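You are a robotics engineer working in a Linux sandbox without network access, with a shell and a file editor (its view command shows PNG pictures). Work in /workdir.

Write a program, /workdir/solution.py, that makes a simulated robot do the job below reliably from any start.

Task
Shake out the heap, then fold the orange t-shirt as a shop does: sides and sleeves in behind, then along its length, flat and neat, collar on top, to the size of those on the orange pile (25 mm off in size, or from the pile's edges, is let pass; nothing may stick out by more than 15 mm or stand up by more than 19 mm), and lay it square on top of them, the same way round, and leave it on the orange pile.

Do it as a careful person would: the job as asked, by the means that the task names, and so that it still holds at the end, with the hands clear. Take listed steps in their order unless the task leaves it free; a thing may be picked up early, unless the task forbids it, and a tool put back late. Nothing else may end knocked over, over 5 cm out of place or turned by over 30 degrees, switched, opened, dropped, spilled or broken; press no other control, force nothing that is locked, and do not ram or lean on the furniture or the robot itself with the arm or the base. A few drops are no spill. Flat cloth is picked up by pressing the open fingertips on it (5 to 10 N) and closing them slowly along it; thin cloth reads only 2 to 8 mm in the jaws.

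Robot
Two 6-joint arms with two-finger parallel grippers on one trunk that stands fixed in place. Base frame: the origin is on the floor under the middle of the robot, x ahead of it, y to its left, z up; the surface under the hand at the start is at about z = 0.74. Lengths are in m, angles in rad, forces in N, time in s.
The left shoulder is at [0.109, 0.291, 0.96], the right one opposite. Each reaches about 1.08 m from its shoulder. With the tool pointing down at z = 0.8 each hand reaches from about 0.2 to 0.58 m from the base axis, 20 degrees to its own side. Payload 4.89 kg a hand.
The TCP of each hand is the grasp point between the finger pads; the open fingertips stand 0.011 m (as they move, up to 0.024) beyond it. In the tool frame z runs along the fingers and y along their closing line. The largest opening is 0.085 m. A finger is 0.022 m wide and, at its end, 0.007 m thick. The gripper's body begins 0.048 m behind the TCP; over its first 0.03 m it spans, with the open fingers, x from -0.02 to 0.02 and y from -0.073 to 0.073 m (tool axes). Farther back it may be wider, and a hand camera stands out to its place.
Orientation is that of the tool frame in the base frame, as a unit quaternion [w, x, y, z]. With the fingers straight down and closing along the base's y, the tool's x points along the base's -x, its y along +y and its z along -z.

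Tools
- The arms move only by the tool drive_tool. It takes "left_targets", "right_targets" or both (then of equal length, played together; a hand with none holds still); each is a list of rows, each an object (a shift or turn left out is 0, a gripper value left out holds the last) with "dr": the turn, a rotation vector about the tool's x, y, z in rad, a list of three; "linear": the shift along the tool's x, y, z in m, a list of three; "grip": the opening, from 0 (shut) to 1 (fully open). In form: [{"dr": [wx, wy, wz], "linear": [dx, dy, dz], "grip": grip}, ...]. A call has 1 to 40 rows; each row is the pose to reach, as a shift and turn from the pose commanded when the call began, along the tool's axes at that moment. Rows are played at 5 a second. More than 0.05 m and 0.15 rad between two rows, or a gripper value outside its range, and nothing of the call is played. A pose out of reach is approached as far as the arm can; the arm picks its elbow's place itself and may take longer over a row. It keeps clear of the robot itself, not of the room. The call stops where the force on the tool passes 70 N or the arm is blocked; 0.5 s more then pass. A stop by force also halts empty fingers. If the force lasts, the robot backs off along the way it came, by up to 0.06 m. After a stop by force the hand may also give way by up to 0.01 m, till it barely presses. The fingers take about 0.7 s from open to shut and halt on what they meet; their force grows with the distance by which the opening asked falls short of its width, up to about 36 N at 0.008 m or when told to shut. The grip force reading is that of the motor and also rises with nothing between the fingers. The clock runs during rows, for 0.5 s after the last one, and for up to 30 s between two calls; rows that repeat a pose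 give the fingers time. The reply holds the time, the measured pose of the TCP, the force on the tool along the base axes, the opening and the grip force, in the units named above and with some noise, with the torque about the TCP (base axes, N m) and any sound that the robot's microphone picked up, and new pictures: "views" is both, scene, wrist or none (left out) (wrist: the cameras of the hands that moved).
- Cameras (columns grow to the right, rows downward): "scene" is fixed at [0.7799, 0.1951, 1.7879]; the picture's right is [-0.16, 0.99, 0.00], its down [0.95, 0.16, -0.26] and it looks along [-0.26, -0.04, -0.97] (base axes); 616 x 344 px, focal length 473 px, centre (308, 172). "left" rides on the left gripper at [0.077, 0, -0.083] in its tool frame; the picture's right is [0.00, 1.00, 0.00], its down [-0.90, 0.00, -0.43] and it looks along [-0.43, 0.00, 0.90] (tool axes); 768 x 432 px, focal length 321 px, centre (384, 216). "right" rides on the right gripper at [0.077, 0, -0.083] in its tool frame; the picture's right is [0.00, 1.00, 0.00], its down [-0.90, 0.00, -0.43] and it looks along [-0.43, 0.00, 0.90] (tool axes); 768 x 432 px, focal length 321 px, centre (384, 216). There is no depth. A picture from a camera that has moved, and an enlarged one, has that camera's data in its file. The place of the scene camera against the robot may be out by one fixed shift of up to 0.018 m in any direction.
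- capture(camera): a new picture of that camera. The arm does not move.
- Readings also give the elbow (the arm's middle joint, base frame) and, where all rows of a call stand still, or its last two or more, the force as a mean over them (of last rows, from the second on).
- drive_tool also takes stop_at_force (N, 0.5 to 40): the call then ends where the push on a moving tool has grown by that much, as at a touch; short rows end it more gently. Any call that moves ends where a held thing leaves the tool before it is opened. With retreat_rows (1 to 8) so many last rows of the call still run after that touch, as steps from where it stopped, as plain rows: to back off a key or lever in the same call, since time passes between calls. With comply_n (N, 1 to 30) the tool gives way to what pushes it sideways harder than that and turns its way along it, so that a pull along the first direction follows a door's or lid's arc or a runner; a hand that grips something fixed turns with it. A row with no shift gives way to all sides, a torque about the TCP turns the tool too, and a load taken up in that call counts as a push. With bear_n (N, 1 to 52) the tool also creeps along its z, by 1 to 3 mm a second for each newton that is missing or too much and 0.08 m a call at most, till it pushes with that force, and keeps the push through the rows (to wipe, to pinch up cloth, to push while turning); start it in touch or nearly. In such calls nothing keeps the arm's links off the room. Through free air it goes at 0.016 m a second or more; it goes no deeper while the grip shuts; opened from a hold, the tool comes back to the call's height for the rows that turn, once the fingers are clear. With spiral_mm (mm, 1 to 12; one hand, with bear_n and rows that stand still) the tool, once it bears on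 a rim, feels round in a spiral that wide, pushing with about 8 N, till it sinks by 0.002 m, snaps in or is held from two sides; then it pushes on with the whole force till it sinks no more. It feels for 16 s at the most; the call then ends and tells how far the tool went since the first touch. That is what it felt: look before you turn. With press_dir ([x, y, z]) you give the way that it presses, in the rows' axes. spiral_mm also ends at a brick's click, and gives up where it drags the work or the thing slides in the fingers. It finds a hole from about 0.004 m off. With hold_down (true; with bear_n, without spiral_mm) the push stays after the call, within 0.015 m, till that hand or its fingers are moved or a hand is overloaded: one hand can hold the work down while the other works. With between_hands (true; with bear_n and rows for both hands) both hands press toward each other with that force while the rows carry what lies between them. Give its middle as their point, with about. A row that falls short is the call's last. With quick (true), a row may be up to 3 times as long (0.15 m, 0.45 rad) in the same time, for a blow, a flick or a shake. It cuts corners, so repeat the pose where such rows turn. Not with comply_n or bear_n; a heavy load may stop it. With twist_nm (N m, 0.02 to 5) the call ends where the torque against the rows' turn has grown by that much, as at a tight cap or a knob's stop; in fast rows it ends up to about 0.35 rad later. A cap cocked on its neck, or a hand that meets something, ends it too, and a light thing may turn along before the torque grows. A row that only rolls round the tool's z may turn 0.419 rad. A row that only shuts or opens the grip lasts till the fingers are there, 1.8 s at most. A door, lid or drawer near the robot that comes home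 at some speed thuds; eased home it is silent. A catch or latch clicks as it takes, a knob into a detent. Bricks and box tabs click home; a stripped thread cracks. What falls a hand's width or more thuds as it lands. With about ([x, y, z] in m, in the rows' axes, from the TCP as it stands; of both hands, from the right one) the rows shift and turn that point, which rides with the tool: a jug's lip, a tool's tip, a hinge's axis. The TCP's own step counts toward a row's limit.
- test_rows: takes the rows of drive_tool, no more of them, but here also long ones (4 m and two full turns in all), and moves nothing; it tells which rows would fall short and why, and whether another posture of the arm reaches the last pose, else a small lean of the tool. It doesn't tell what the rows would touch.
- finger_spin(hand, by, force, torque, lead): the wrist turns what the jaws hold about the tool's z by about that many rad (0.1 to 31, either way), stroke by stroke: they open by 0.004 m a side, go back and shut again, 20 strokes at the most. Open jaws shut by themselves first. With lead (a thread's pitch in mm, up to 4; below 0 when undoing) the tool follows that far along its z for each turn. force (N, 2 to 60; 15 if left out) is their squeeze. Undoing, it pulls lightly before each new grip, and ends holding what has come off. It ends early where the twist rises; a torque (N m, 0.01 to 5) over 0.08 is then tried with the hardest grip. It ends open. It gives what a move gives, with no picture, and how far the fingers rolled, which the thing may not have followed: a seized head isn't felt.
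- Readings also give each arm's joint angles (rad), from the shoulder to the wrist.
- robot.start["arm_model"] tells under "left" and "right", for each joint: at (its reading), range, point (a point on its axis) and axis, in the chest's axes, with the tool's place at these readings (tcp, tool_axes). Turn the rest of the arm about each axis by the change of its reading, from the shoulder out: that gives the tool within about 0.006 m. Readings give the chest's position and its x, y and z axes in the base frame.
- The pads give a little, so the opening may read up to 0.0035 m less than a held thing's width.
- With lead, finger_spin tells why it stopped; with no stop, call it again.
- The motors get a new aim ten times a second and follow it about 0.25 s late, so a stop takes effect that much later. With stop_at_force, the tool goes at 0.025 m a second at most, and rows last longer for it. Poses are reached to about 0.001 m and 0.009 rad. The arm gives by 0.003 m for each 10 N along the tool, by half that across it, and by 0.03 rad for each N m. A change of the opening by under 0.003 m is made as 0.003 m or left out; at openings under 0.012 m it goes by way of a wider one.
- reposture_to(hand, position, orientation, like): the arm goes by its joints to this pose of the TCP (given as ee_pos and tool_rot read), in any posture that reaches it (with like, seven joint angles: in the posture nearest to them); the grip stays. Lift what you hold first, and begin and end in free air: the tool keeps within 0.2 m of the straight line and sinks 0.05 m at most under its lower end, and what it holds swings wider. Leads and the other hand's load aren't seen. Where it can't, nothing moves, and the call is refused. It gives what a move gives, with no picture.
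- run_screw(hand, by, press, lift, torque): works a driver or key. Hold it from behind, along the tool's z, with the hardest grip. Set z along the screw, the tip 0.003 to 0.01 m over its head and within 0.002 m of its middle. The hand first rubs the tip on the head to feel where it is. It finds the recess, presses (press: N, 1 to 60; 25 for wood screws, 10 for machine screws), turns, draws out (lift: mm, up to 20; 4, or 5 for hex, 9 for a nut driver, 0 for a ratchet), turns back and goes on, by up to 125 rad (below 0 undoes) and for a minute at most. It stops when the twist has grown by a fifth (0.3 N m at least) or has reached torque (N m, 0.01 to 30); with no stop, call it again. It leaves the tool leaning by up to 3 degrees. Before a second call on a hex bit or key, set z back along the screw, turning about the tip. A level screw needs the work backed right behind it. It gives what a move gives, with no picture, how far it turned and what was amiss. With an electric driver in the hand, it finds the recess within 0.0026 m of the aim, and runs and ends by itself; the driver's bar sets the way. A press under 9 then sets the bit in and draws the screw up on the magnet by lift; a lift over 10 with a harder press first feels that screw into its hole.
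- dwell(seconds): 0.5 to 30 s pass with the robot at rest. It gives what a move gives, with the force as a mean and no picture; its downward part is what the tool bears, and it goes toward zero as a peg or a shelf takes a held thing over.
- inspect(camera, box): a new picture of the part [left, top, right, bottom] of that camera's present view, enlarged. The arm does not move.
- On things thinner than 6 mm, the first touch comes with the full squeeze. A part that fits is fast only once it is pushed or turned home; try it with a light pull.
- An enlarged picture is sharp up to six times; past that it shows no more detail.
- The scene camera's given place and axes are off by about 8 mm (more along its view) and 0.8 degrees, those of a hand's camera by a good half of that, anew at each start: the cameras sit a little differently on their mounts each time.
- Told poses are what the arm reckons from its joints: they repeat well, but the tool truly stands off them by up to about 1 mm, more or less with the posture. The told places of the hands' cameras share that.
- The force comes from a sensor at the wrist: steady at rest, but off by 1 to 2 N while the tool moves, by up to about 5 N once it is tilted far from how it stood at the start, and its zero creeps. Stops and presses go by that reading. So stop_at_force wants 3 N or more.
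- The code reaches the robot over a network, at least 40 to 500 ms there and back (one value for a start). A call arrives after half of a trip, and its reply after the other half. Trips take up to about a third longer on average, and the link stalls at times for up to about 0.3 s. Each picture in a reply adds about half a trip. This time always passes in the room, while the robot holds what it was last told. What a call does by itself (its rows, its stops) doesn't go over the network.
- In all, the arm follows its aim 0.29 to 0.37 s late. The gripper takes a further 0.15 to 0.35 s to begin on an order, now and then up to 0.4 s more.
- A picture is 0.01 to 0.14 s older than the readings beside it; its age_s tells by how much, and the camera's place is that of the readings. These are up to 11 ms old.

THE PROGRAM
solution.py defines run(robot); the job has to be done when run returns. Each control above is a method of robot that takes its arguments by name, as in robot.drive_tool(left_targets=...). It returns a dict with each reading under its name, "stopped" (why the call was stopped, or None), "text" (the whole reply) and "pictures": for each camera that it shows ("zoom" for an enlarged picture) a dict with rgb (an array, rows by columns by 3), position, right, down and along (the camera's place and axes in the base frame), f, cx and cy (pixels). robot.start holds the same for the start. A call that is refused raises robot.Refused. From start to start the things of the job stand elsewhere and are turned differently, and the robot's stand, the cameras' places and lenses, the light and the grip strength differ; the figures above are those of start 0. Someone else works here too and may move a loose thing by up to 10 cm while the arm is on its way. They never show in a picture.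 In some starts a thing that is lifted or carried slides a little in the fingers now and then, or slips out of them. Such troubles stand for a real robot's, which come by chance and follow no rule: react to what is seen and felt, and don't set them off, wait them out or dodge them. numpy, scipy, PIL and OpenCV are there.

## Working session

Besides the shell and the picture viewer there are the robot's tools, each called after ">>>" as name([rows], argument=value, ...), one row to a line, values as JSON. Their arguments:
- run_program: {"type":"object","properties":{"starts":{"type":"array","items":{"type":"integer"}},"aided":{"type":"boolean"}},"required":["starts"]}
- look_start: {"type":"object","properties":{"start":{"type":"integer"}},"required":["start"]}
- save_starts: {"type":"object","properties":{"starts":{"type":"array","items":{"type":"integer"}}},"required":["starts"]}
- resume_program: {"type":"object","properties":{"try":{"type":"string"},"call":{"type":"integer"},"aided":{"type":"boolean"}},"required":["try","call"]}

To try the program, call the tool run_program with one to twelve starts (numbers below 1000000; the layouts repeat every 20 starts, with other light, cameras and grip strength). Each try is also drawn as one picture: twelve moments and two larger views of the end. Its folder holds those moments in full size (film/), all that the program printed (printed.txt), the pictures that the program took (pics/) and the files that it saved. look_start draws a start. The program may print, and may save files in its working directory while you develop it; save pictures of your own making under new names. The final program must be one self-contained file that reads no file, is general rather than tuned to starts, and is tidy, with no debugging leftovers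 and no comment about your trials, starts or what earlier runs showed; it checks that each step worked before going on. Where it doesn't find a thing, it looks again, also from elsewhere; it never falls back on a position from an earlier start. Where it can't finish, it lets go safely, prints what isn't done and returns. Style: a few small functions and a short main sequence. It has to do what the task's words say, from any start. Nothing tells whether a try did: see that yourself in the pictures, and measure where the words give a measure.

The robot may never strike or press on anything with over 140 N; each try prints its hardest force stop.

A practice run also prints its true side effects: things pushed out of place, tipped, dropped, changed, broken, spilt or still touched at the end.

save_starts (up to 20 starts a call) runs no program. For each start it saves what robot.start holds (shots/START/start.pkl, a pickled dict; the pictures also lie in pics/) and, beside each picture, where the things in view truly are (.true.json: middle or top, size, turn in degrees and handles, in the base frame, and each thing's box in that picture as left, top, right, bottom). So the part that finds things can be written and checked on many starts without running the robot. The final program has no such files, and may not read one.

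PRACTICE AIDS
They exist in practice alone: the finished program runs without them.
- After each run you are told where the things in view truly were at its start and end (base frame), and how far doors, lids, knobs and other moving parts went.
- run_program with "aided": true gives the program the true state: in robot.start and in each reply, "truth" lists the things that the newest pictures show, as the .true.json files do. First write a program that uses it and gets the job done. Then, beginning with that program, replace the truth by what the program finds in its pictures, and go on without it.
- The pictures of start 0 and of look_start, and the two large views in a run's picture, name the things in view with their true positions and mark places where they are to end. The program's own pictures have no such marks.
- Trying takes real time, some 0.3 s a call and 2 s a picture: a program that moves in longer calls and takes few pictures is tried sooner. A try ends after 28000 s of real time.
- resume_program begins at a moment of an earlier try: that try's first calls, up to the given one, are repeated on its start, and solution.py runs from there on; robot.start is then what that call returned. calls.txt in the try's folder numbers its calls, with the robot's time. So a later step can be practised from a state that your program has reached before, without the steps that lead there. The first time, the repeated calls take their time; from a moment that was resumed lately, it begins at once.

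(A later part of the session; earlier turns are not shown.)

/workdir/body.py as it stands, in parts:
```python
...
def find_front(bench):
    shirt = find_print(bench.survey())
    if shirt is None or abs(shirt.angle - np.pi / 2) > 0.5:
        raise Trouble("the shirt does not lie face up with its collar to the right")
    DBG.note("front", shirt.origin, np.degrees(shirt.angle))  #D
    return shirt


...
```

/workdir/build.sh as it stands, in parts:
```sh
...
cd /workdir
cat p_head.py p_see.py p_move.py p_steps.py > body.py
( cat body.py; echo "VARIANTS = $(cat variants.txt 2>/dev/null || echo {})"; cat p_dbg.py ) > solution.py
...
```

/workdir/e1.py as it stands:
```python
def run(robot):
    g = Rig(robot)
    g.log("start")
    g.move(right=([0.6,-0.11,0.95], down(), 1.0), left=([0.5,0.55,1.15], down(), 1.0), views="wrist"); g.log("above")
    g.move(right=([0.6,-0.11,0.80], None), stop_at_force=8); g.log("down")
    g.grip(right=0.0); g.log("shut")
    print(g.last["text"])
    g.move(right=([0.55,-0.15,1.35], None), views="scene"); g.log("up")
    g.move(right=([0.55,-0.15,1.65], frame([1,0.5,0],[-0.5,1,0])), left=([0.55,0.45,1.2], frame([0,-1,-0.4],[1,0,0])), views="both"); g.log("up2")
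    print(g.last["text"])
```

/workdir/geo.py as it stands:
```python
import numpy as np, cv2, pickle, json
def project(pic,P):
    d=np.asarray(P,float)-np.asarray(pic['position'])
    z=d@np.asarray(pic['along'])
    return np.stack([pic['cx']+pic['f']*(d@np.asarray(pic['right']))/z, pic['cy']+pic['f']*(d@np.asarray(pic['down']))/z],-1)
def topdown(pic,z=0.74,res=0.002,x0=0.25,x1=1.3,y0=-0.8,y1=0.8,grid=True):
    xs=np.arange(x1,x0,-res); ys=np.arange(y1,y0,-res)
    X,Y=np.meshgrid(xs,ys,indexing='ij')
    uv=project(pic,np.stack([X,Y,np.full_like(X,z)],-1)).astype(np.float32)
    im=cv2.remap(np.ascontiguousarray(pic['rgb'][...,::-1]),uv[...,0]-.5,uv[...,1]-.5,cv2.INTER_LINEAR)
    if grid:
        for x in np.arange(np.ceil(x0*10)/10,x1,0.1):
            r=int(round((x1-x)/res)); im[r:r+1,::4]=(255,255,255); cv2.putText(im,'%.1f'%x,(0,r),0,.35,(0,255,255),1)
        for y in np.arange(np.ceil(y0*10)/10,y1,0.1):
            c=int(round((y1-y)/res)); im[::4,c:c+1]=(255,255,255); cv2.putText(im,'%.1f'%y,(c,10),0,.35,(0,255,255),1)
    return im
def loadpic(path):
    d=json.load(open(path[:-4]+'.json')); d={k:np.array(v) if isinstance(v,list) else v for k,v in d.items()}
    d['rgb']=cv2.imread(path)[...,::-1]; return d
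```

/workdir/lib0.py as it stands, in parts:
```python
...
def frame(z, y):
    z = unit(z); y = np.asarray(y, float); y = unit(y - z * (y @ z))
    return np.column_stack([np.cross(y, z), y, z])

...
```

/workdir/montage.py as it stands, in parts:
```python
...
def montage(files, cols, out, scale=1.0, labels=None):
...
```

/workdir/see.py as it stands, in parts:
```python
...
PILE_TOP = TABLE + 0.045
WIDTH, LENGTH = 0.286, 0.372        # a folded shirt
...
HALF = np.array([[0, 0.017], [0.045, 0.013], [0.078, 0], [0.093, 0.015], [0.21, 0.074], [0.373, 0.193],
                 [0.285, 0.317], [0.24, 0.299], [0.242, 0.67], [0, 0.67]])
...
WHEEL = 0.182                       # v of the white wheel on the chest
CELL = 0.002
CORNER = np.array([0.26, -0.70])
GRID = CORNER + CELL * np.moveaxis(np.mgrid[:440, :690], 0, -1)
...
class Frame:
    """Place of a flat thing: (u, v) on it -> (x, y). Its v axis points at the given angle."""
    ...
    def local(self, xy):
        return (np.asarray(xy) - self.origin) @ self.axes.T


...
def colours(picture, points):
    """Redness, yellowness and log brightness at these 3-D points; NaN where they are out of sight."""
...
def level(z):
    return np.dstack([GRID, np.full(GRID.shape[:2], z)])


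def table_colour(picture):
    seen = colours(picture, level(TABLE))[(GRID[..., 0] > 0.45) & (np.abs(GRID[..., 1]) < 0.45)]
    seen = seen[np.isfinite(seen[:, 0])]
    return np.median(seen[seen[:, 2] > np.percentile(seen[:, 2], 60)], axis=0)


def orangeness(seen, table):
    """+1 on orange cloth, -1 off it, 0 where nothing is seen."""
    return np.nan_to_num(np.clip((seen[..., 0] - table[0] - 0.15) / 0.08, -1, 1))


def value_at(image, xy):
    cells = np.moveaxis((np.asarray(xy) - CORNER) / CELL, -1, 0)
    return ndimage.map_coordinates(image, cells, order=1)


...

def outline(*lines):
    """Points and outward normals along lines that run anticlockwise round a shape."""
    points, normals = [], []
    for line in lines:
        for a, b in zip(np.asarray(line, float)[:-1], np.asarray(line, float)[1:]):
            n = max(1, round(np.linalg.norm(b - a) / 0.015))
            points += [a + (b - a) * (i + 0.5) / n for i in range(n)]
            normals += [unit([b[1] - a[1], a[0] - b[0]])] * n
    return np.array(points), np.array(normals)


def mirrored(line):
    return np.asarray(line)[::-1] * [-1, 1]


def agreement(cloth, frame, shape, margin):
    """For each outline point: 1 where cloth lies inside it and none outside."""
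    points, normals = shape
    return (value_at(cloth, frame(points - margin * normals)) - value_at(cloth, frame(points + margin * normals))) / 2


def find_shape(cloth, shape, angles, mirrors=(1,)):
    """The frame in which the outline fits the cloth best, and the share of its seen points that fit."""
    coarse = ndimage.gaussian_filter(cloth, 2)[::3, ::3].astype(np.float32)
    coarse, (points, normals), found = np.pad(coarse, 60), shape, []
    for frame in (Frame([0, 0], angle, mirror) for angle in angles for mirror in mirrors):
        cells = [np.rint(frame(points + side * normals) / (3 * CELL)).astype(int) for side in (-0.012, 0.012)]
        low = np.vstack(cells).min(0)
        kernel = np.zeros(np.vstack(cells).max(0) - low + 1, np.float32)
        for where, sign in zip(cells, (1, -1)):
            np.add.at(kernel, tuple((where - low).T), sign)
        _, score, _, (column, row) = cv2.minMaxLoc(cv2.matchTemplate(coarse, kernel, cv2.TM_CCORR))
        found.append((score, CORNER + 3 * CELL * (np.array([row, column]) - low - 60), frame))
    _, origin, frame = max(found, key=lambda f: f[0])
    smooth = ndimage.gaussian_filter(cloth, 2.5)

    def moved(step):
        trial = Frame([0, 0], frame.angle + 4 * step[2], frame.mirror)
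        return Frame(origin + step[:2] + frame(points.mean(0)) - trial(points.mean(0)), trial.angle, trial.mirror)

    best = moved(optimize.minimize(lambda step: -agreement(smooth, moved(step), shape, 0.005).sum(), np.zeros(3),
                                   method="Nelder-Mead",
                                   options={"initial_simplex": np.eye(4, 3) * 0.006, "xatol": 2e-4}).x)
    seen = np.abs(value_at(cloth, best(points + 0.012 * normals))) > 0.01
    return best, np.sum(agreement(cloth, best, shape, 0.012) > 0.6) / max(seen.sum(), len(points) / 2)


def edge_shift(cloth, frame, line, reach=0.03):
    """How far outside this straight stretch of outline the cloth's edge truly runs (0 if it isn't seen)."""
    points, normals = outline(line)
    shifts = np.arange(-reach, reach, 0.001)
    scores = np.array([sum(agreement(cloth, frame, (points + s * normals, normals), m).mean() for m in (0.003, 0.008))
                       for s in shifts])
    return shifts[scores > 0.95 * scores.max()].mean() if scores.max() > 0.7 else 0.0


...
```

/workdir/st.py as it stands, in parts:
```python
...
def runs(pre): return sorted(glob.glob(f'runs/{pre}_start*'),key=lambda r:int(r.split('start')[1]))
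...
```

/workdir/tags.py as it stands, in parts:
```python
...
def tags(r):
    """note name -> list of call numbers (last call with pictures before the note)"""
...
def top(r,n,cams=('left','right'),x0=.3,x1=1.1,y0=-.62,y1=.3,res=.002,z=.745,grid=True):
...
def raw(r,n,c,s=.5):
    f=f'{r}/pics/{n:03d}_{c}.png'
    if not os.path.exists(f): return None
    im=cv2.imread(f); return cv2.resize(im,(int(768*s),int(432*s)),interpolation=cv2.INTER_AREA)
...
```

View /workdir/v/a.png

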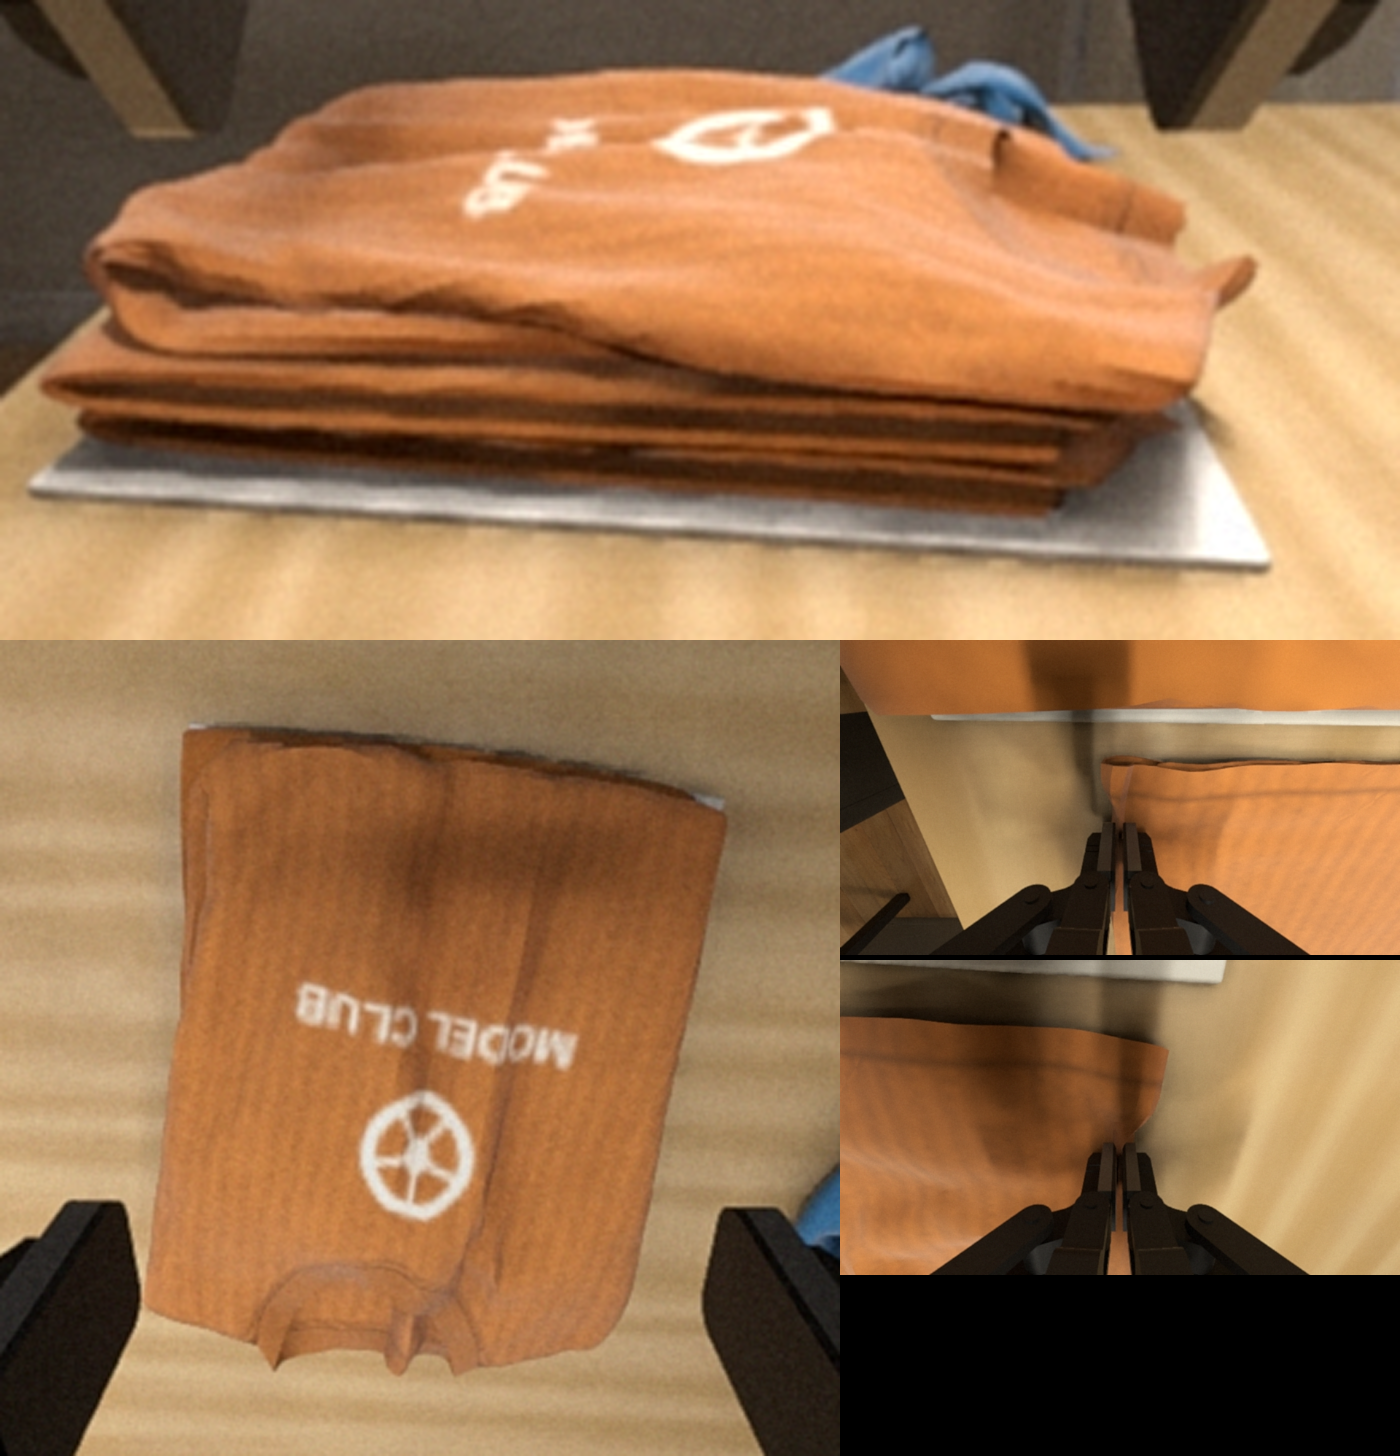

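```bash
cd /workdir; grep -rhoi "[a-z_ ]*mean[a-z_ ]*.\{0,60\}" runs/00[1-5]*/printed.txt runs/00[1-5]*/log.txt lib0.py e1.py 2>/dev/null | sort | uniq -c | sort -rn | head -8; ls runs | head -5; for s in 23 39; do grep -v '^      own' runs/008_start$s/log.txt | grep -B9 -A1 'left the tool' | cut -c1-190 | head -12; done; grep -v '^      own' runs/008_start31/log.txt | tail -22 | cut -c1-170; python -c "
import pickle; s=pickle.load(open('shots/20/start.pkl','rb')); print(list(s))"
```

```text
      3 mean(0)
      1 right_mean force: [-0.07, -0.27, 5.79]
      1 left_mean force: [0.61, 0.48, -1.44]
002_start0
003_start0
003_start1
003_start11
003_start13
[572 t=35.2] l [0.559, 0.201, 1.215] F[-0.7, -1.5, 0.4] g6.0/5 r [0.56, -0.1, 0.929] F[-0.4, -0.5, -0.3] g84.8/0  PIC 
# chart 3
# tip [ 0.648 -0.139] [ 0.644 -0.116]
[595 t=37.4] l [0.56, 0.201, 1.215] F[-0.1, -1.6, 0.3] g6.0/5 r [0.645, -0.117, 0.844] F[-0.9, 0.5, -0.3] g42.9/0   
[609 t=38.5] l [0.56, 0.201, 1.215] F[-0.3, -1.6, 0.3] g6.0/5 r [0.644, -0.116, 0.775] F[-0.2, 0.8, 0.7] g42.9/1   
[654 t=41.6] l [0.56, 0.201, 1.215] F[-0.1, -1.7, 0.4] g6.0/5 r [0.64, -0.116, 0.771] F[1.1, -0.5, 7.0] g5.2/9   
[678 t=43.4] l [0.56, 0.201, 1.215] F[-0.2, -1.8, 0.4] g6.0/5 r [0.638, -0.116, 0.782] F[-1.2, -0.6, -0.7] g4.7/8  PIC 
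# pinched
[708 t=45.7] l [0.56, 0.211, 1.15] F[-0.2, -1.3, 0.1] g5.7/5 r [0.561, -0.189, 1.25] F[-1.8, -0.6, -1.0] g4.4/6   
[752 t=48.1] l [0.5, 0.24, 1.021] F[-0.5, -2.9, 0.6] g85.3/0 r [0.56, -0.12, 1.661] F[-2.5, -2.0, -1.6] g0.0/17 stopped in row 11 (right hand): the held thing left the tool; the commanded po
# TROUBLE Trouble('stopped in row 11 (right hand): the held thing left the tool; the commanded pose is now the measured one')
[795 t=50.5] l [0.62, 0.089, 1.25] F[0.5, -0.2, -0.5] g85.3/0 r [0.62, -0.46, 1.25] F[-0.9, 0.1, -0.3] g85.3/0  PIC 
# looked
# chart 7
# diag 0.962 229.641 -1 False [ 0.406 -0.714]
[1906 t=121.8] l [0.379, 0.074, 0.841] F[-0.1, -0.2, 0.1] g3.9/24 r [0.778, -0.419, 0.844] F[0.3, 0.0, 0.5] g42.3/0   
[1918 t=122.9] l [0.379, 0.074, 0.841] F[-0.3, -0.5, 0.1] g3.9/24 r [0.779, -0.418, 0.774] F[-0.2, -0.6, 0.0] g42.3/0   
[1968 t=126.1] l [0.379, 0.074, 0.841] F[-0.5, -0.4, 0.3] g3.9/24 r [0.78, -0.413, 0.767] F[0.6, -1.5, 7.8] g4.8/6   
[1997 t=127.8] l [0.379, 0.074, 0.841] F[-0.5, -0.5, 0.1] g3.9/24 r [0.779, -0.412, 0.778] F[-0.5, 0.3, 0.0] g4.5/4  PIC 
# pinched
[2072 t=130.1] l [0.561, 0.211, 1.15] F[-1.0, -1.7, 0.1] g3.9/24 r [0.56, -0.192, 1.251] F[-0.6, 1.5, -1.1] g4.5/5   
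[2244 t=132.4] l [0.507, 0.237, 1.035] F[-2.0, -1.3, 0.5] g85.2/0 r [0.559, -0.13, 1.612] F[-0.6, 1.7, 0.4] g0.0/24 stopped in row 8 (right hand): the held thing left the tool; the commanded
# TROUBLE Trouble('stopped in row 8 (right hand): the held thing left the tool; the commanded pose is now the measured one')
# pile [0.568 0.33 ] -88.356 0.625
[1896 t=149.8] l [0.619, 0.09, 1.25] F[-0.7, -0.3, 0.7] g84.8/0 r [0.62, -0.46, 1.25] F[0.7, -0.1, -0.4] g85.2/0  PIC 
# looked
# chart 7
# front [ 0.6   -0.512] 90.617
# strip [[-0.10790909090909093, 0.15700000000000006], [-0.137, 0.13600000000000004], [-0.0985, 0.15100000000000005]]
[1899 t=152.4] l [0.699, -0.137, 0.844] F[-0.4, -0.5, 0.2] g42.8/0 r [0.488, -0.137, 0.845] F[0.1, 0.4, 0.3] g42.4/0   
[1904 t=153.7] l [0.701, -0.136, 0.775] F[-0.4, -0.4, -0.2] g42.8/0 r [0.491, -0.137, 0.774] F[-0.1, 0.3, 0.7] g42.4/0   
[1953 t=157.1] l [0.7, -0.142, 0.768] F[0.2, 0.6, 6.9] g6.0/7 r [0.493, -0.13, 0.766] F[-3.1, -2.2, 10.7] g0.0/27   
[1987 t=159.0] l [0.7, -0.142, 0.778] F[-0.5, -0.6, -0.1] g5.6/6 r [0.494, -0.131, 0.777] F[0.1, -0.2, -0.1] g0.0/27  PIC 
# pinched
[2023 t=161.5] l [0.7, -0.141, 0.778] F[-1.2, -0.3, -0.1] g5.6/6 r [0.49, -0.135, 0.844] F[0.2, 0.2, -0.1] g55.6/0   
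[2045 t=162.9] l [0.7, -0.141, 0.779] F[-0.8, -0.4, -0.1] g5.6/6 r [0.491, -0.137, 0.773] F[0.0, -0.1, 0.2] g55.6/0   
[2114 t=166.2] l [0.7, -0.142, 0.779] F[-1.2, 0.0, 0.4] g5.6/7 r [0.493, -0.13, 0.766] F[-1.7, -2.6, 5.4] g0.0/27   
[2162 t=168.1] l [0.7, -0.142, 0.779] F[-0.9, 0.0, -0.3] g5.6/6 r [0.494, -0.129, 0.778] F[0.1, 0.5, -0.4] g0.0/27  PIC 
# pinched
[2197 t=169.6] l [0.7, -0.142, 0.778] F[-0.7, 0.1, 0.0] g5.6/7 r [0.49, -0.136, 0.845] F[0.6, 0.3, -0.4] g68.0/0   
[2229 t=170.9] l [0.7, -0.142, 0.779] F[-0.8, 0.0, -0.2] g5.6/6 r [0.49, -0.138, 0.774] F[0.7, 0.3, 0.6] g68.0/0   
[2290 t=174.3] l [0.7, -0.142, 0.779] F[-1.0, 0.0, -0.1] g5.6/6 r [0.492, -0.128, 0.766] F[-3.5, -1.8, 8.5] g0.0/28   
[2322 t=176.2] l [0.7, -0.142, 0.779] F[-1.2, 0.1, -0.1] g5.6/6 r [0.494, -0.127, 0.778] F[0.3, 0.4, -0.2] g0.0/28  PIC 
# pinched
# TROUBLE Trouble('the cloth could not be pinched up')
['stopped', 'text', 't', 'left_ee_pos', 'left_tool_rot', 'left_ft_force', 'left_ft_torque', 'left_finger_gap', 'left_finger_force', 'left_joint angles', 'left_elbow', 'right_ee_pos', 'right_tool_rot', 'right_ft_force', 'right_ft_torque', 'right_finger_gap', 'right_finger_force', 'right_joint angles', 'right_elbow', 'chest position', 'chest axes', 'pictures', 'arm_model']
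```

```bash
cd /workdir; python - <<'E'
from tags import *
ims=[];lab=[]
for s,k in ((22,0),(31,0),(35,-1),(37,-1)):
    r=f'runs/008_start{s}'; T,_=tags(r); n=T['pile'][k]; ims.append(raw(r,n,'left',.6)); lab.append(f'{s} pile')
r='runs/008_start36'; T,_=tags(r); ims.append(top(r,T['looked'][-1],res=.003)); lab.append('36'); ims.append(cv2.resize(cv2.imread(sorted(glob.glob(r+'/chart*.png'))[-1]),None,fx=.6,fy=.6)); lab.append('chart')
r='runs/008_start31'; T,_=tags(r)
for c in ('left','right'): ims.append(raw(r,T['pinched'][-3],c,.6)); lab.append('31 pinch '+c)
montage(ims,4,'v/a.png',labels=lab)
E
```

```text
(no output)
```

View /workdir/v/a.png

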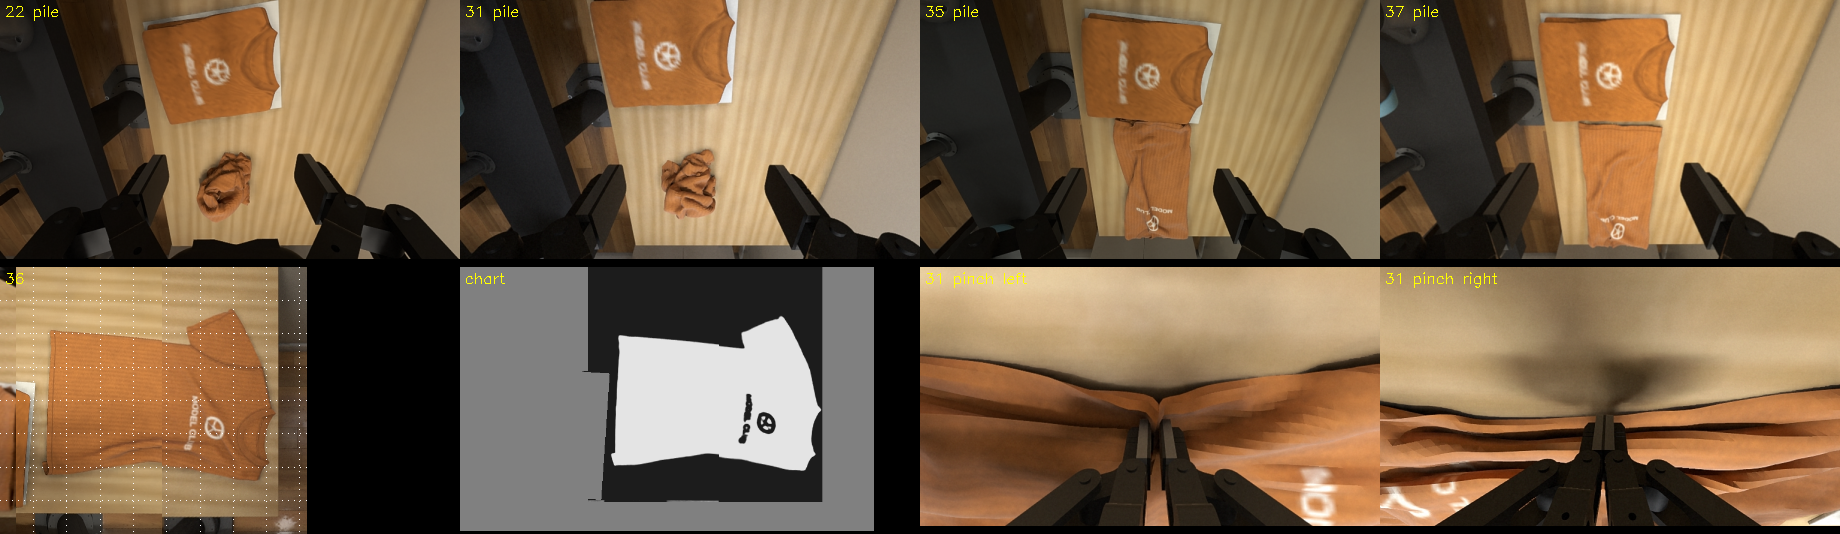

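```bash
cd /workdir; python - <<'E'
import re,glob
pat=re.compile(r'([lr]) \[([^\]]*)\] F\[([^\]]*)\] g([\d.]+)/(\d+)')
for r in sorted(glob.glob('runs/008_start*')):
    seq={'l':[], 'r':[]}
    for l in open(r+'/log.txt'):
        if l.startswith('['):
            for h,p,F,g,f in pat.findall(l): seq[h].append((float(g),int(f),float(F.split(',')[2]),float(p.split(',')[2])))
    for h in 'lr':
        out=[];cur=[]
        for g,f,Fz,z in seq[h]+[(80,0,0,0)]:
            if g<15:
                s=f'{g}/{f}'
                if not cur: cur.append(f'z{z:.3f}')
                if len(cur)<3 or abs(f-int(cur[-1].split('/')[1]))>8 or g==0: cur.append(s)
            elif cur: out.append(' '.join(cur[:6])); cur=[]
        print(r[-2:],h,' | '.join(out))
E
```

```text
20 l z0.768 5.2/9 4.8/7 2.8/41 | z0.766 5.2/11 4.8/10 | z0.769 8.4/12 7.2/8
20 r z0.818 10.4/34 10.0/32 | z0.766 6.0/14 6.0/13 5.2/41 | z0.765 5.6/5 5.2/5 3.6/41 | z0.765 4.4/9 4.0/6 2.4/41 | z0.766 3.6/41 3.6/41
21 l z0.766 6.5/7 6.5/7 2.8/33 | z0.766 5.3/4 2.5/33 | z0.766 3.1/32 3.1/33
21 r z0.818 10.9/29 9.9/27 | z0.767 4.3/33 4.3/33 | z0.766 5.6/7 4.7/5 2.8/33 | z0.767 6.5/7 5.6/4 3.7/33 | z0.767 4.3/9 4.3/7
22 l 
22 r 
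23 l z0.768 7.3/10 7.3/10 | z0.766 3.6/39 3.6/39 | z0.766 3.9/32 3.6/39
23 r z0.817 7.5/32 6.8/30 | z0.771 5.2/9 4.7/8 0.0/17 | z0.817 4.7/39 4.7/39 | z0.766 6.0/6 5.7/5 3.9/38 | z0.766 5.7/5 3.1/39 | z0.766 6.8/5 3.6/39
24 l z0.767 2.8/10 2.8/9 | z0.768 4.4/30 4.4/30 | z0.766 0.0/10 0.0/10 | z0.766 2.0/12 2.0/12 | z0.767 4.0/30 4.0/30 | z0.769 5.6/5 5.2/4 3.6/30
24 r z0.817 6.4/23 6.4/23 | z0.768 6.4/5 4.0/30 | z0.767 3.2/30 3.2/30 | z0.766 4.8/6 4.4/5 | z0.767 4.4/4 4.0/3 | z0.766 3.6/30 3.6/30 | z0.768 7.6/4 3.6/27
27 l z0.767 7.2/9 6.8/8 | z0.768 4.7/8 4.3/7 | z0.767 4.0/28 4.0/28 | z0.769 7.6/5 3.6/28
27 r z0.817 6.8/15 6.5/14 | z0.766 5.8/5 3.6/28 | z0.766 5.0/7 4.7/4 | z0.767 4.3/4 4.0/4 | z0.766 6.1/5 5.0/3 3.6/28 | z0.769 4.3/28 4.3/28
31 l z0.768 5.2/24 5.2/24 | z0.768 3.6/12 3.2/10 | z0.766 3.6/10 3.6/10 | z0.768 6.0/7 5.6/6
31 r z0.816 6.0/21 5.2/34 | z0.766 4.8/5 3.2/35 | z0.766 3.6/29 3.6/29 | z0.766 4.8/5 4.4/4 | z0.766 4.4/8 4.4/7 | z0.766 0.0/27 0.0/27 | z0.766 0.0/27 0.0/27 | z0.766 0.0/28 0.0/28
33 l z0.766 3.6/6 3.2/4 2.3/36 | z0.766 6.1/11 6.1/10 4.4/36 | z0.766 4.0/29 4.0/30 | z0.766 3.6/26 3.6/26 | z0.769 7.1/12 6.3/9 4.8/35
33 r z0.817 8.0/20 7.6/20 | z0.767 4.4/12 4.4/12 | z0.767 3.6/36 3.6/36 | z0.766 4.0/8 4.0/7 | z0.767 3.2/36 3.2/36 | z0.767 5.3/6 4.4/4 | z0.769 6.1/12 6.1/12 4.8/36
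35 l z0.766 4.8/17 4.4/28 | z0.766 0.0/2 0.0/0 | z0.766 3.5/27 3.5/27 | z0.766 0.0/22 0.0/23 | z0.766 4.8/6 4.4/4
35 r z0.817 7.3/15 6.8/14 | z0.767 4.4/7 4.4/6 | z0.767 6.8/6 6.4/4 | z0.767 4.8/7 4.4/5 | z0.767 4.8/6 4.4/5
36 l z0.768 7.5/4 7.3/4 | z0.767 4.7/5 4.5/5
36 r z0.817 7.5/10 7.3/10 | z0.767 6.5/3 3.5/22 | z0.767 5.5/3 3.5/22 | z0.767 4.0/22 4.0/22
37 l z0.767 6.1/7 4.3/30 | z0.767 5.8/6 5.8/5 3.6/29 | z0.766 2.9/30 2.9/30 | z0.769 4.3/29 4.3/30
37 r z0.817 6.8/19 6.5/18 | z0.766 3.6/29 3.6/30 | z0.766 5.8/4 3.6/30 | z0.766 2.9/23 2.9/24 | z0.767 5.8/4 3.2/29 | z0.770 4.0/30 4.0/30
39 l z0.768 6.9/22 6.9/22 | z0.766 7.5/5 5.1/30 | z0.766 4.5/25 4.5/25
39 r z0.818 10.8/30 10.8/30 | z0.766 3.6/30 3.6/30 | z0.767 3.6/30 3.6/30 | z0.767 4.8/6 4.5/4 0.0/24
```

```bash
cd /workdir; python - <<'E'
import json,numpy as np
for s in range(20):
    T=json.load(open(f'shots/{s}/pics/000_scene.true.json'))['things']
    p=[t for t in T if t['name']=='orange pile'][0]; c=np.array(p['top'][:2]); a=np.radians(p['yaw']+90)
    e=lambda x: c[1]-.16/np.cos(a)+(x-c[0])*np.tan(a)
    f=[t for t in T if t['name'].startswith('folded')]
    ax=np.array([[np.cos(a),np.sin(a)],[-np.sin(a),np.cos(a)]])
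    print(s,c,'yaw %.0f'%np.degrees(a),'edge',[round(e(x),3) for x in (.45,.6,.75)],'free %.3f'%(min(e(.47),e(.75))+.532),[ (np.round(1000*ax@(np.array(t['centre'][:2])-c)).tolist(),t['centre'][2],round(t['yaw']-p['yaw'],1)) for t in f] if s<4 else '')
print(p); print(f[0])
E
```

```text
0 [0.593 0.326] yaw -7 edge [np.float64(0.182), np.float64(0.164), np.float64(0.146)] free 0.678 [([-7.0, -4.0], 0.775, 1.0), ([10.0, -5.0], 0.755, -1.0)]
1 [0.585 0.332] yaw 3 edge [np.float64(0.165), np.float64(0.173), np.float64(0.18)] free 0.698 [([-6.0, -5.0], 0.775, 1.0), ([9.0, 4.0], 0.755, -2.0)]
2 [0.589 0.296] yaw 8 edge [np.float64(0.115), np.float64(0.136), np.float64(0.157)] free 0.650 [([-7.0, -4.0], 0.775, 2.0), ([9.0, 9.0], 0.755, -1.0)]
3 [0.578 0.222] yaw 7 edge [np.float64(0.045), np.float64(0.063), np.float64(0.082)] free 0.580 [([-7.0, -4.0], 0.775, 2.0), ([9.0, 9.0], 0.755, -1.0)]
4 [0.579 0.306] yaw 10 edge [np.float64(0.121), np.float64(0.147), np.float64(0.174)] free 0.656 
5 [0.599 0.312] yaw 3 edge [np.float64(0.144), np.float64(0.152), np.float64(0.16)] free 0.677 
6 [0.599 0.342] yaw -10 edge [np.float64(0.206), np.float64(0.179), np.float64(0.153)] free 0.685 
7 [0.583 0.347] yaw 6 edge [np.float64(0.172), np.float64(0.188), np.float64(0.204)] free 0.706 
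8 [0.579 0.269] yaw 7 edge [np.float64(0.092), np.float64(0.11), np.float64(0.129)] free 0.626 
9 [0.593 0.215] yaw 18 edge [np.float64(0.0), np.float64(0.049), np.float64(0.098)] free 0.539 
10 [0.594 0.255] yaw 17 edge [np.float64(0.044), np.float64(0.09), np.float64(0.135)] free 0.582 
11 [0.558 0.331] yaw 1 edge [np.float64(0.169), np.float64(0.172), np.float64(0.174)] free 0.701 
12 [0.597 0.257] yaw -10 edge [np.float64(0.12), np.float64(0.094), np.float64(0.068)] free 0.600 
13 [0.594 0.293] yaw -7 edge [np.float64(0.149), np.float64(0.131), np.float64(0.113)] free 0.645 
14 [0.597 0.312] yaw -15 edge [np.float64(0.186), np.float64(0.146), np.float64(0.105)] free 0.637 
15 [0.577 0.22 ] yaw -5 edge [np.float64(0.07), np.float64(0.057), np.float64(0.044)] free 0.576 
16 [0.572 0.356] yaw -4 edge [np.float64(0.204), np.float64(0.194), np.float64(0.183)] free 0.715 
17 [0.567 0.266] yaw 0 edge [np.float64(0.106), np.float64(0.106), np.float64(0.106)] free 0.638 
18 [0.594 0.278] yaw -11 edge [np.float64(0.143), np.float64(0.114), np.float64(0.085)] free 0.617 
19 [0.592 0.208] yaw 18 edge [np.float64(-0.006), np.float64(0.042), np.float64(0.091)] free 0.532 
{'name': 'orange pile', 'top': [0.592, 0.208, 0.79], 'size': [0.32, 0.4], 'yaw': -72.0}
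{'name': 'folded orange t-shirt', 'centre': [0.587, 0.203, 0.775], 'size': [0.286, 0.372, 0.02], 'yaw': -71.0, 'tilt': 0, 'foot_top_z': [0.766, 0.785], 'box': [279, 111, 421, 250]}
```

```bash
cd /workdir; python - <<'E'
s=open('p_see.py').read()
a=s.index('def edge_shift')
s=s[:a]+'''def edge_of(cloth, frame, v, side):
    """u at which the cloth ends on this side, going out from its middle line at v."""
    us = side * np.arange(0, 0.4, 0.001)
    lines = np.stack(np.meshgrid(us, v + np.linspace(-0.015, 0.015, 7)), -1)
    return us[np.argmax(value_at(filled(cloth), frame(lines)).mean(0) < 0)]


def find_wheel(cloth, frame):
    """The middle of the white wheel on the chest; None if none of it shows."""
    white = (filled(cloth) > 0) & (cloth < 0)
    middle = frame([0, WHEEL])
    for radius in (0.055, 0.05, 0.045):
        cells = GRID[white & (np.linalg.norm(GRID - middle, axis=-1) < radius)]
        if len(cells) < 60:
            return None
        middle = cells.mean(0)
    return middle
'''
s=s.replace('''def outline(*lines):''','''def filled(cloth):
    """The cloth with its print taken as cloth too."""
    return np.where(ndimage.binary_fill_holes(cloth > 0), np.abs(cloth), cloth)


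def outline(*lines):''')
s=s.replace('''def agreement(''','''def folded(length):
    """The outline of a shirt with both sides folded in, down to this v."""
    half = np.vstack([HALF[:4], [[WIDTH / 2, 0.04], [WIDTH / 2, length], [0, length]]])
    return outline(half, mirrored(half))


def agreement(''')
s=s.replace("    coarse = ndimage.gaussian_filter(cloth, 2)","    cloth = filled(cloth)\n    coarse = ndimage.gaussian_filter(cloth, 2)")
open('p_see.py','w').write(s)
E
cat p_head.py p_see.py > see.py
cat > t3.py <<'E'
from tags import *
import see as P
from see import *
ims=[];lab=[]
for r in runs('008'):
    T,own=tags(r); s=r[-2:]
    th=json.load(open(f'shots/{s}/pics/000_scene.true.json'))['things']; f=[t for t in th if t['name'].startswith('folded')][0]; b=th[0]
    pic=loadpic(f'{r}/pics/001_left.png'); tb=table_colour(pic)
    cloth=orangeness(colours(pic,level(PILE_TOP-.005)),tb)
    F,share=find_shape(cloth,folded(LENGTH),np.radians(np.arange(140,221,4)))
    c=F([0,LENGTH/2]); w=find_wheel(cloth,F)
    print(s,'pile err',np.round(1000*(c-f['centre'][:2])),'%.1f'%(np.degrees(F.angle)-270-f['yaw']),'share %.2f'%share,'wheel',np.round(F.local(w),3))
    charts=sorted(glob.glob(r+'/chart*.png')); lines=[l for l in open(r+'/log.txt') if l.startswith('#')]
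    k=0;nf=0
    for i,l in enumerate(lines):
        if l.startswith('# chart'): k=int(l.split()[2])
        if l.startswith(('# diag','# front')) or 'lie face up' in l:
            cl=(cv2.imread(charts[k-1],0)[::-1,::-1].astype(float)-128)/100
            if l.startswith('# diag'):
                F,sh=find_shape(cl,outline(np.vstack([mirrored(HALF[1:3]),HALF[:8],[[.241,.42]]])),np.radians(np.arange(0,360,4)),(1,-1))
                print('    diag %.2f'%sh, find_wheel(cl,F) is not None); continue
            nf+=1
            shape=folded(.67) if nf==3 else outline(np.vstack([[[-.135,.036]],mirrored(HALF[1:4]),HALF[:9],[[0,.67]]]))
            F,sh=find_shape(cl,shape,np.radians(np.arange(66,115,4)),(-1 if nf==1 else 1,)); pts=F(shape[0]); F=Frame(F.origin,F.angle)
            w=find_wheel(cl,F); print('    front',nf,'%.2f %.1f'%(sh,np.degrees(F.angle)),w is not None and np.round(F.local(w),3),[[round(edge_of(cl,F,v,sd),3) for sd in(-1,1)] for v in (.1,.372,.55)])
            im=cv2.imread(charts[k-1])
            for p in pts: i_,j_=(p-CORNER)/CELL; cv2.circle(im,(int(689-j_),int(439-i_)),1,(0,0,255),-1)
            ims.append(im[40:420,250:640]); lab.append(f'{s} {nf}')
montage(ims,6,'v/a.png',labels=lab,scale=.7)
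E
python t3.py 2>&1 | sed 's/np.float64//g'
```

```text
20 pile err [17.  3.] 0.1 share 0.65 wheel [-0.009  0.194]
    diag 0.89 False
    diag 0.89 True
    diag 0.81 False
21 pile err [13. 15.] -1.1 share 0.72 wheel [-0.006  0.191]
    diag 0.96 False
    diag 0.83 True
    diag 0.94 False
22 pile err [ 7. 14.] -0.7 share 0.55 wheel [-0.008  0.194]
23 pile err [10.  7.] -1.0 share 0.71 wheel [-0.002  0.193]
    diag 0.94 False
    diag 0.88 True
24 pile err [11. -3.] -0.4 share 0.70 wheel [-0.001  0.192]
    diag 0.72 False
    diag 0.87 True
    front 1 0.61 76.2 [-0.023  0.206] [[(-0.275), (0.159)], [(-0.249), (0.123)], [(-0.234), (0.113)]]
    front 2 0.67 79.5 [-0.005  0.179] [[(-0.158), (0.286)], [(-0.195), (0.245)], [(-0.236), (0.241)]]
    front 3 0.67 78.0 [0.019 0.18 ] [[(-0.129), (0.146)], [(-0.167), (0.138)], [(-0.209), (0.147)]]
27 pile err [7. 3.] -0.2 share 0.75 wheel [-0.007  0.191]
    diag 1.00 True
    front 1 0.39 101.4 [-0.051  0.198] [[(-0.249), (0.11)], [(-0.248), (0.183)], [(-0.188), (0.271)]]
    front 2 0.63 88.5 [-0.009  0.176] [[(-0.162), (0.295)], [(-0.131), (0.242)], [(-0.17), (0.242)]]
    front 3 0.63 85.8 [-0.003  0.183] [[(-0.14), (0.148)], [(-0.127), (0.137)], [(-0.169), (0.151)]]
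31 pile err [16.  7.] -1.1 share 0.56 wheel [-0.006  0.192]
    diag 1.00 True
    front 1 0.51 95.4 [-0.015  0.184] [[(-0.25), (0.155)], [(-0.223), (0.207)], [(-0.174), (0.262)]]
    front 2 0.79 84.2 [0.01  0.187] [[(-0.123), (0.253)], [(-0.114), (0.236)], [(-0.169), (0.262)]]
    front 3 0.57 89.3 [-0.013  0.187] [[(-0.145), (0.157)], [(-0.108), (0.111)], [(-0.144), (0.131)]]
33 pile err [9. 5.] -1.1 share 0.77 wheel [-0.001  0.191]
    diag 0.91 False
    diag 0.93 True
    front 1 0.70 86.2 [-0.009  0.236] [[(-0.213), (0.141)], [(-0.245), (0.122)], [(-0.241), (0.161)]]
    front 2 0.76 86.2 [0.009 0.197] [[(-0.136), (0.246)], [(-0.125), (0.239)], [(-0.153), (0.241)]]
    front 3 0.60 88.1 [0.003 0.17 ] [[(-0.12), (0.153)], [(-0.119), (0.144)], [(-0.141), (0.146)]]
35 pile err [ 8. -3.] -1.1 share 0.71 wheel [-0.003  0.193]
    diag 0.90 True
    front 1 0.94 87.1 [-0.017  0.224] [[(-0.239), (0.143)], [(-0.243), (0.151)], [(-0.239), (0.154)]]
    front 2 0.81 88.3 [0.001 0.209] [[(-0.143), (0.234)], [(-0.117), (0.249)], [(-0.163), (0.24)]]
36 pile err [19. 10.] -0.8 share 0.69 wheel [-0.007  0.192]
    diag 0.89 True
    front 1 0.56 95.4 [-0.002  0.182] [[(-0.249), (0.174)], [(-0.213), (0.221)], [(-0.168), (0.27)]]
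    front 2 0.70 80.3 [0.01  0.183] [[(-0.131), (0.256)], [(-0.127), (0.239)], [(-0.188), (0.23)]]
37 pile err [2. 5.] -1.4 share 0.83 wheel [-0.002  0.187]
    diag 0.91 True
    front 1 0.63 81.9 [0.007 0.206] [[(-0.276), (0.189)], [(-0.242), (0.155)], [(-0.243), (0.165)]]
    front 2 0.71 86.0 [0.    0.204] [[(-0.152), (0.249)], [(-0.142), (0.243)], [(-0.169), (0.242)]]
    front 3 0.73 90.0 [-0.001  0.182] [[(-0.137), (0.146)], [(-0.127), (0.14)], [(-0.136), (0.14)]]
39 pile err [7. 6.] -0.7 share 0.70 wheel [-0.003  0.195]
    diag 0.60 False
    diag 0.96 False
```

View /workdir/v/a.png

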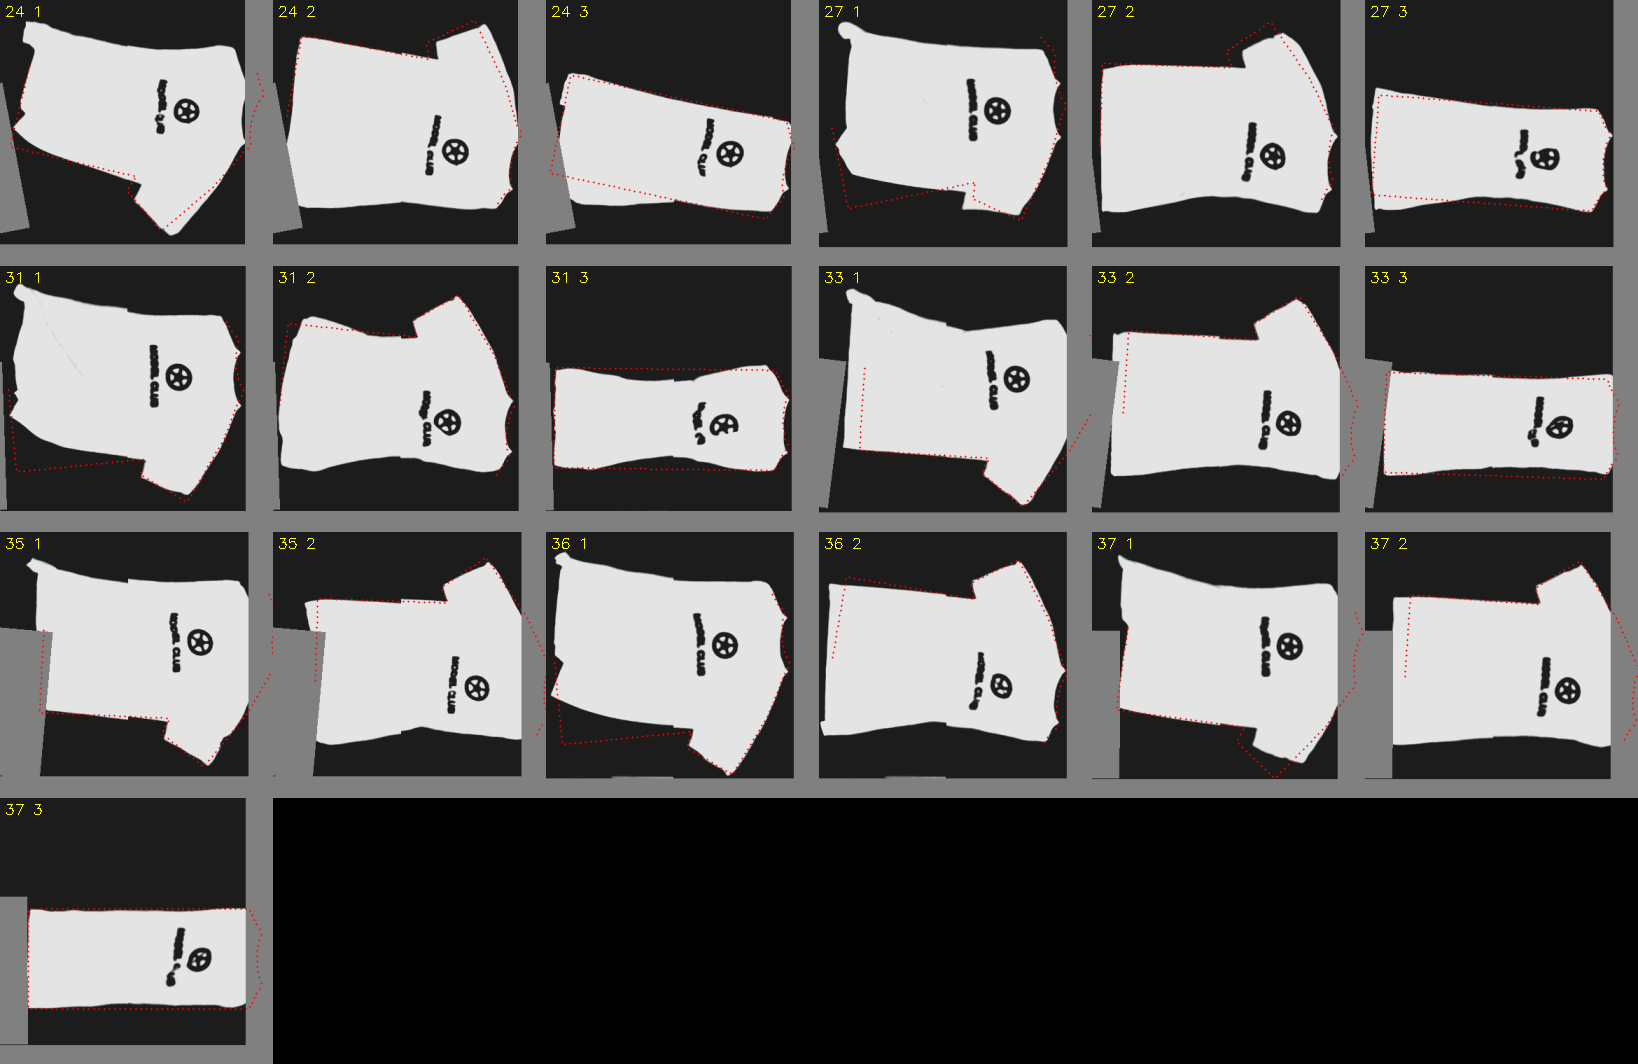

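```bash
cd /workdir; python - <<'E'
from tags import *
import ast
for r in runs('008'):
    T,own=tags(r)
    for k,n in enumerate(T.get('front',[])):
        o=own[n]; C=np.array(ast.literal_eval(o.split('own')[1].split('neck')[0].strip())); N=np.array(ast.literal_eval(o.split('neck')[1].split('top')[0].strip()))
        print(r[-2:],k,'neck',N.tolist(),'rel mm',[np.int32(np.round(1000*(c-[N[0],N[1],.74]))).tolist() for c in C])
E
```

```text
24 0 neck [0.724, -0.517, 0.742] rel mm [[254, 627, 5], [-36, 666, 3], [-309, 158, 7], [62, 111, 1]]
24 1 neck [0.591, -0.506, 0.742] rel mm [[328, 616, 2], [-86, 632, 2], [50, 160, 2], [328, 54, 7]]
24 2 neck [0.59, -0.502, 0.742] rel mm [[177, 628, 2], [-77, 631, 2], [55, 164, 1], [-54, 148, 5]]
27 0 neck [0.742, -0.485, 0.742] rel mm [[208, 594, 2], [-92, 571, 1], [-210, 114, 1], [53, 155, 1]]
27 1 neck [0.596, -0.491, 0.742] rel mm [[241, 633, 12], [-93, 638, 2], [53, 109, 1], [329, 91, 4]]
27 2 neck [0.592, -0.485, 0.742] rel mm [[156, 627, 4], [-76, 621, 2], [60, 112, 2], [-1, 135, 4]]
31 0 neck [0.735, -0.487, 0.742] rel mm [[229, 623, 2], [-83, 621, 2], [-315, 110, 8], [50, 148, 1]]
31 1 neck [0.601, -0.485, 0.742] rel mm [[211, 611, 2], [-77, 638, 2], [38, 99, 13], [320, 100, 6]]
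31 2 neck [0.602, -0.499, 0.742] rel mm [[103, 632, 2], [-74, 652, 2], [66, 128, 3], [18, 99, 4]]
33 0 neck [0.746, -0.545, 0.732] rel mm [[215, 632, 4], [-165, 643, 11], [-321, 102, 8], [54, 153, 1]]
33 1 neck [0.595, -0.542, 0.741] rel mm [[229, 657, 2], [-81, 659, 2], [71, 114, 1], [326, 103, 10]]
33 2 neck [0.588, -0.524, 0.742] rel mm [[72, 620, 2], [-64, 629, 2], [76, 108, 1], [-8, 110, 5]]
35 0 neck [0.741, -0.542, 0.738] rel mm [[238, 651, 2], [-177, 616, 20], [-328, 105, 8], [14, 149, 1]]
35 1 neck [0.588, -0.544, 0.724] rel mm [[271, 637, 11], [-72, 623, 11], [67, 125, 1], [327, 71, 7]]
36 0 neck [0.735, -0.487, 0.742] rel mm [[236, 635, 2], [-134, 639, 8], [-332, 112, 9], [64, 150, 1]]
37 0 neck [0.736, -0.543, 0.735] rel mm [[245, 643, 7], [-146, 630, 5], [-316, 111, 1], [34, 138, 3]]
37 1 neck [0.589, -0.546, 0.718] rel mm [[253, 637, 2], [-78, 637, 7], [19, 101, 1], [325, 79, 11]]
37 2 neck [0.586, -0.536, 0.747] rel mm [[36, 604, 1], [-67, 619, 2], [23, 93, 1], [13, 104, 9]]
```

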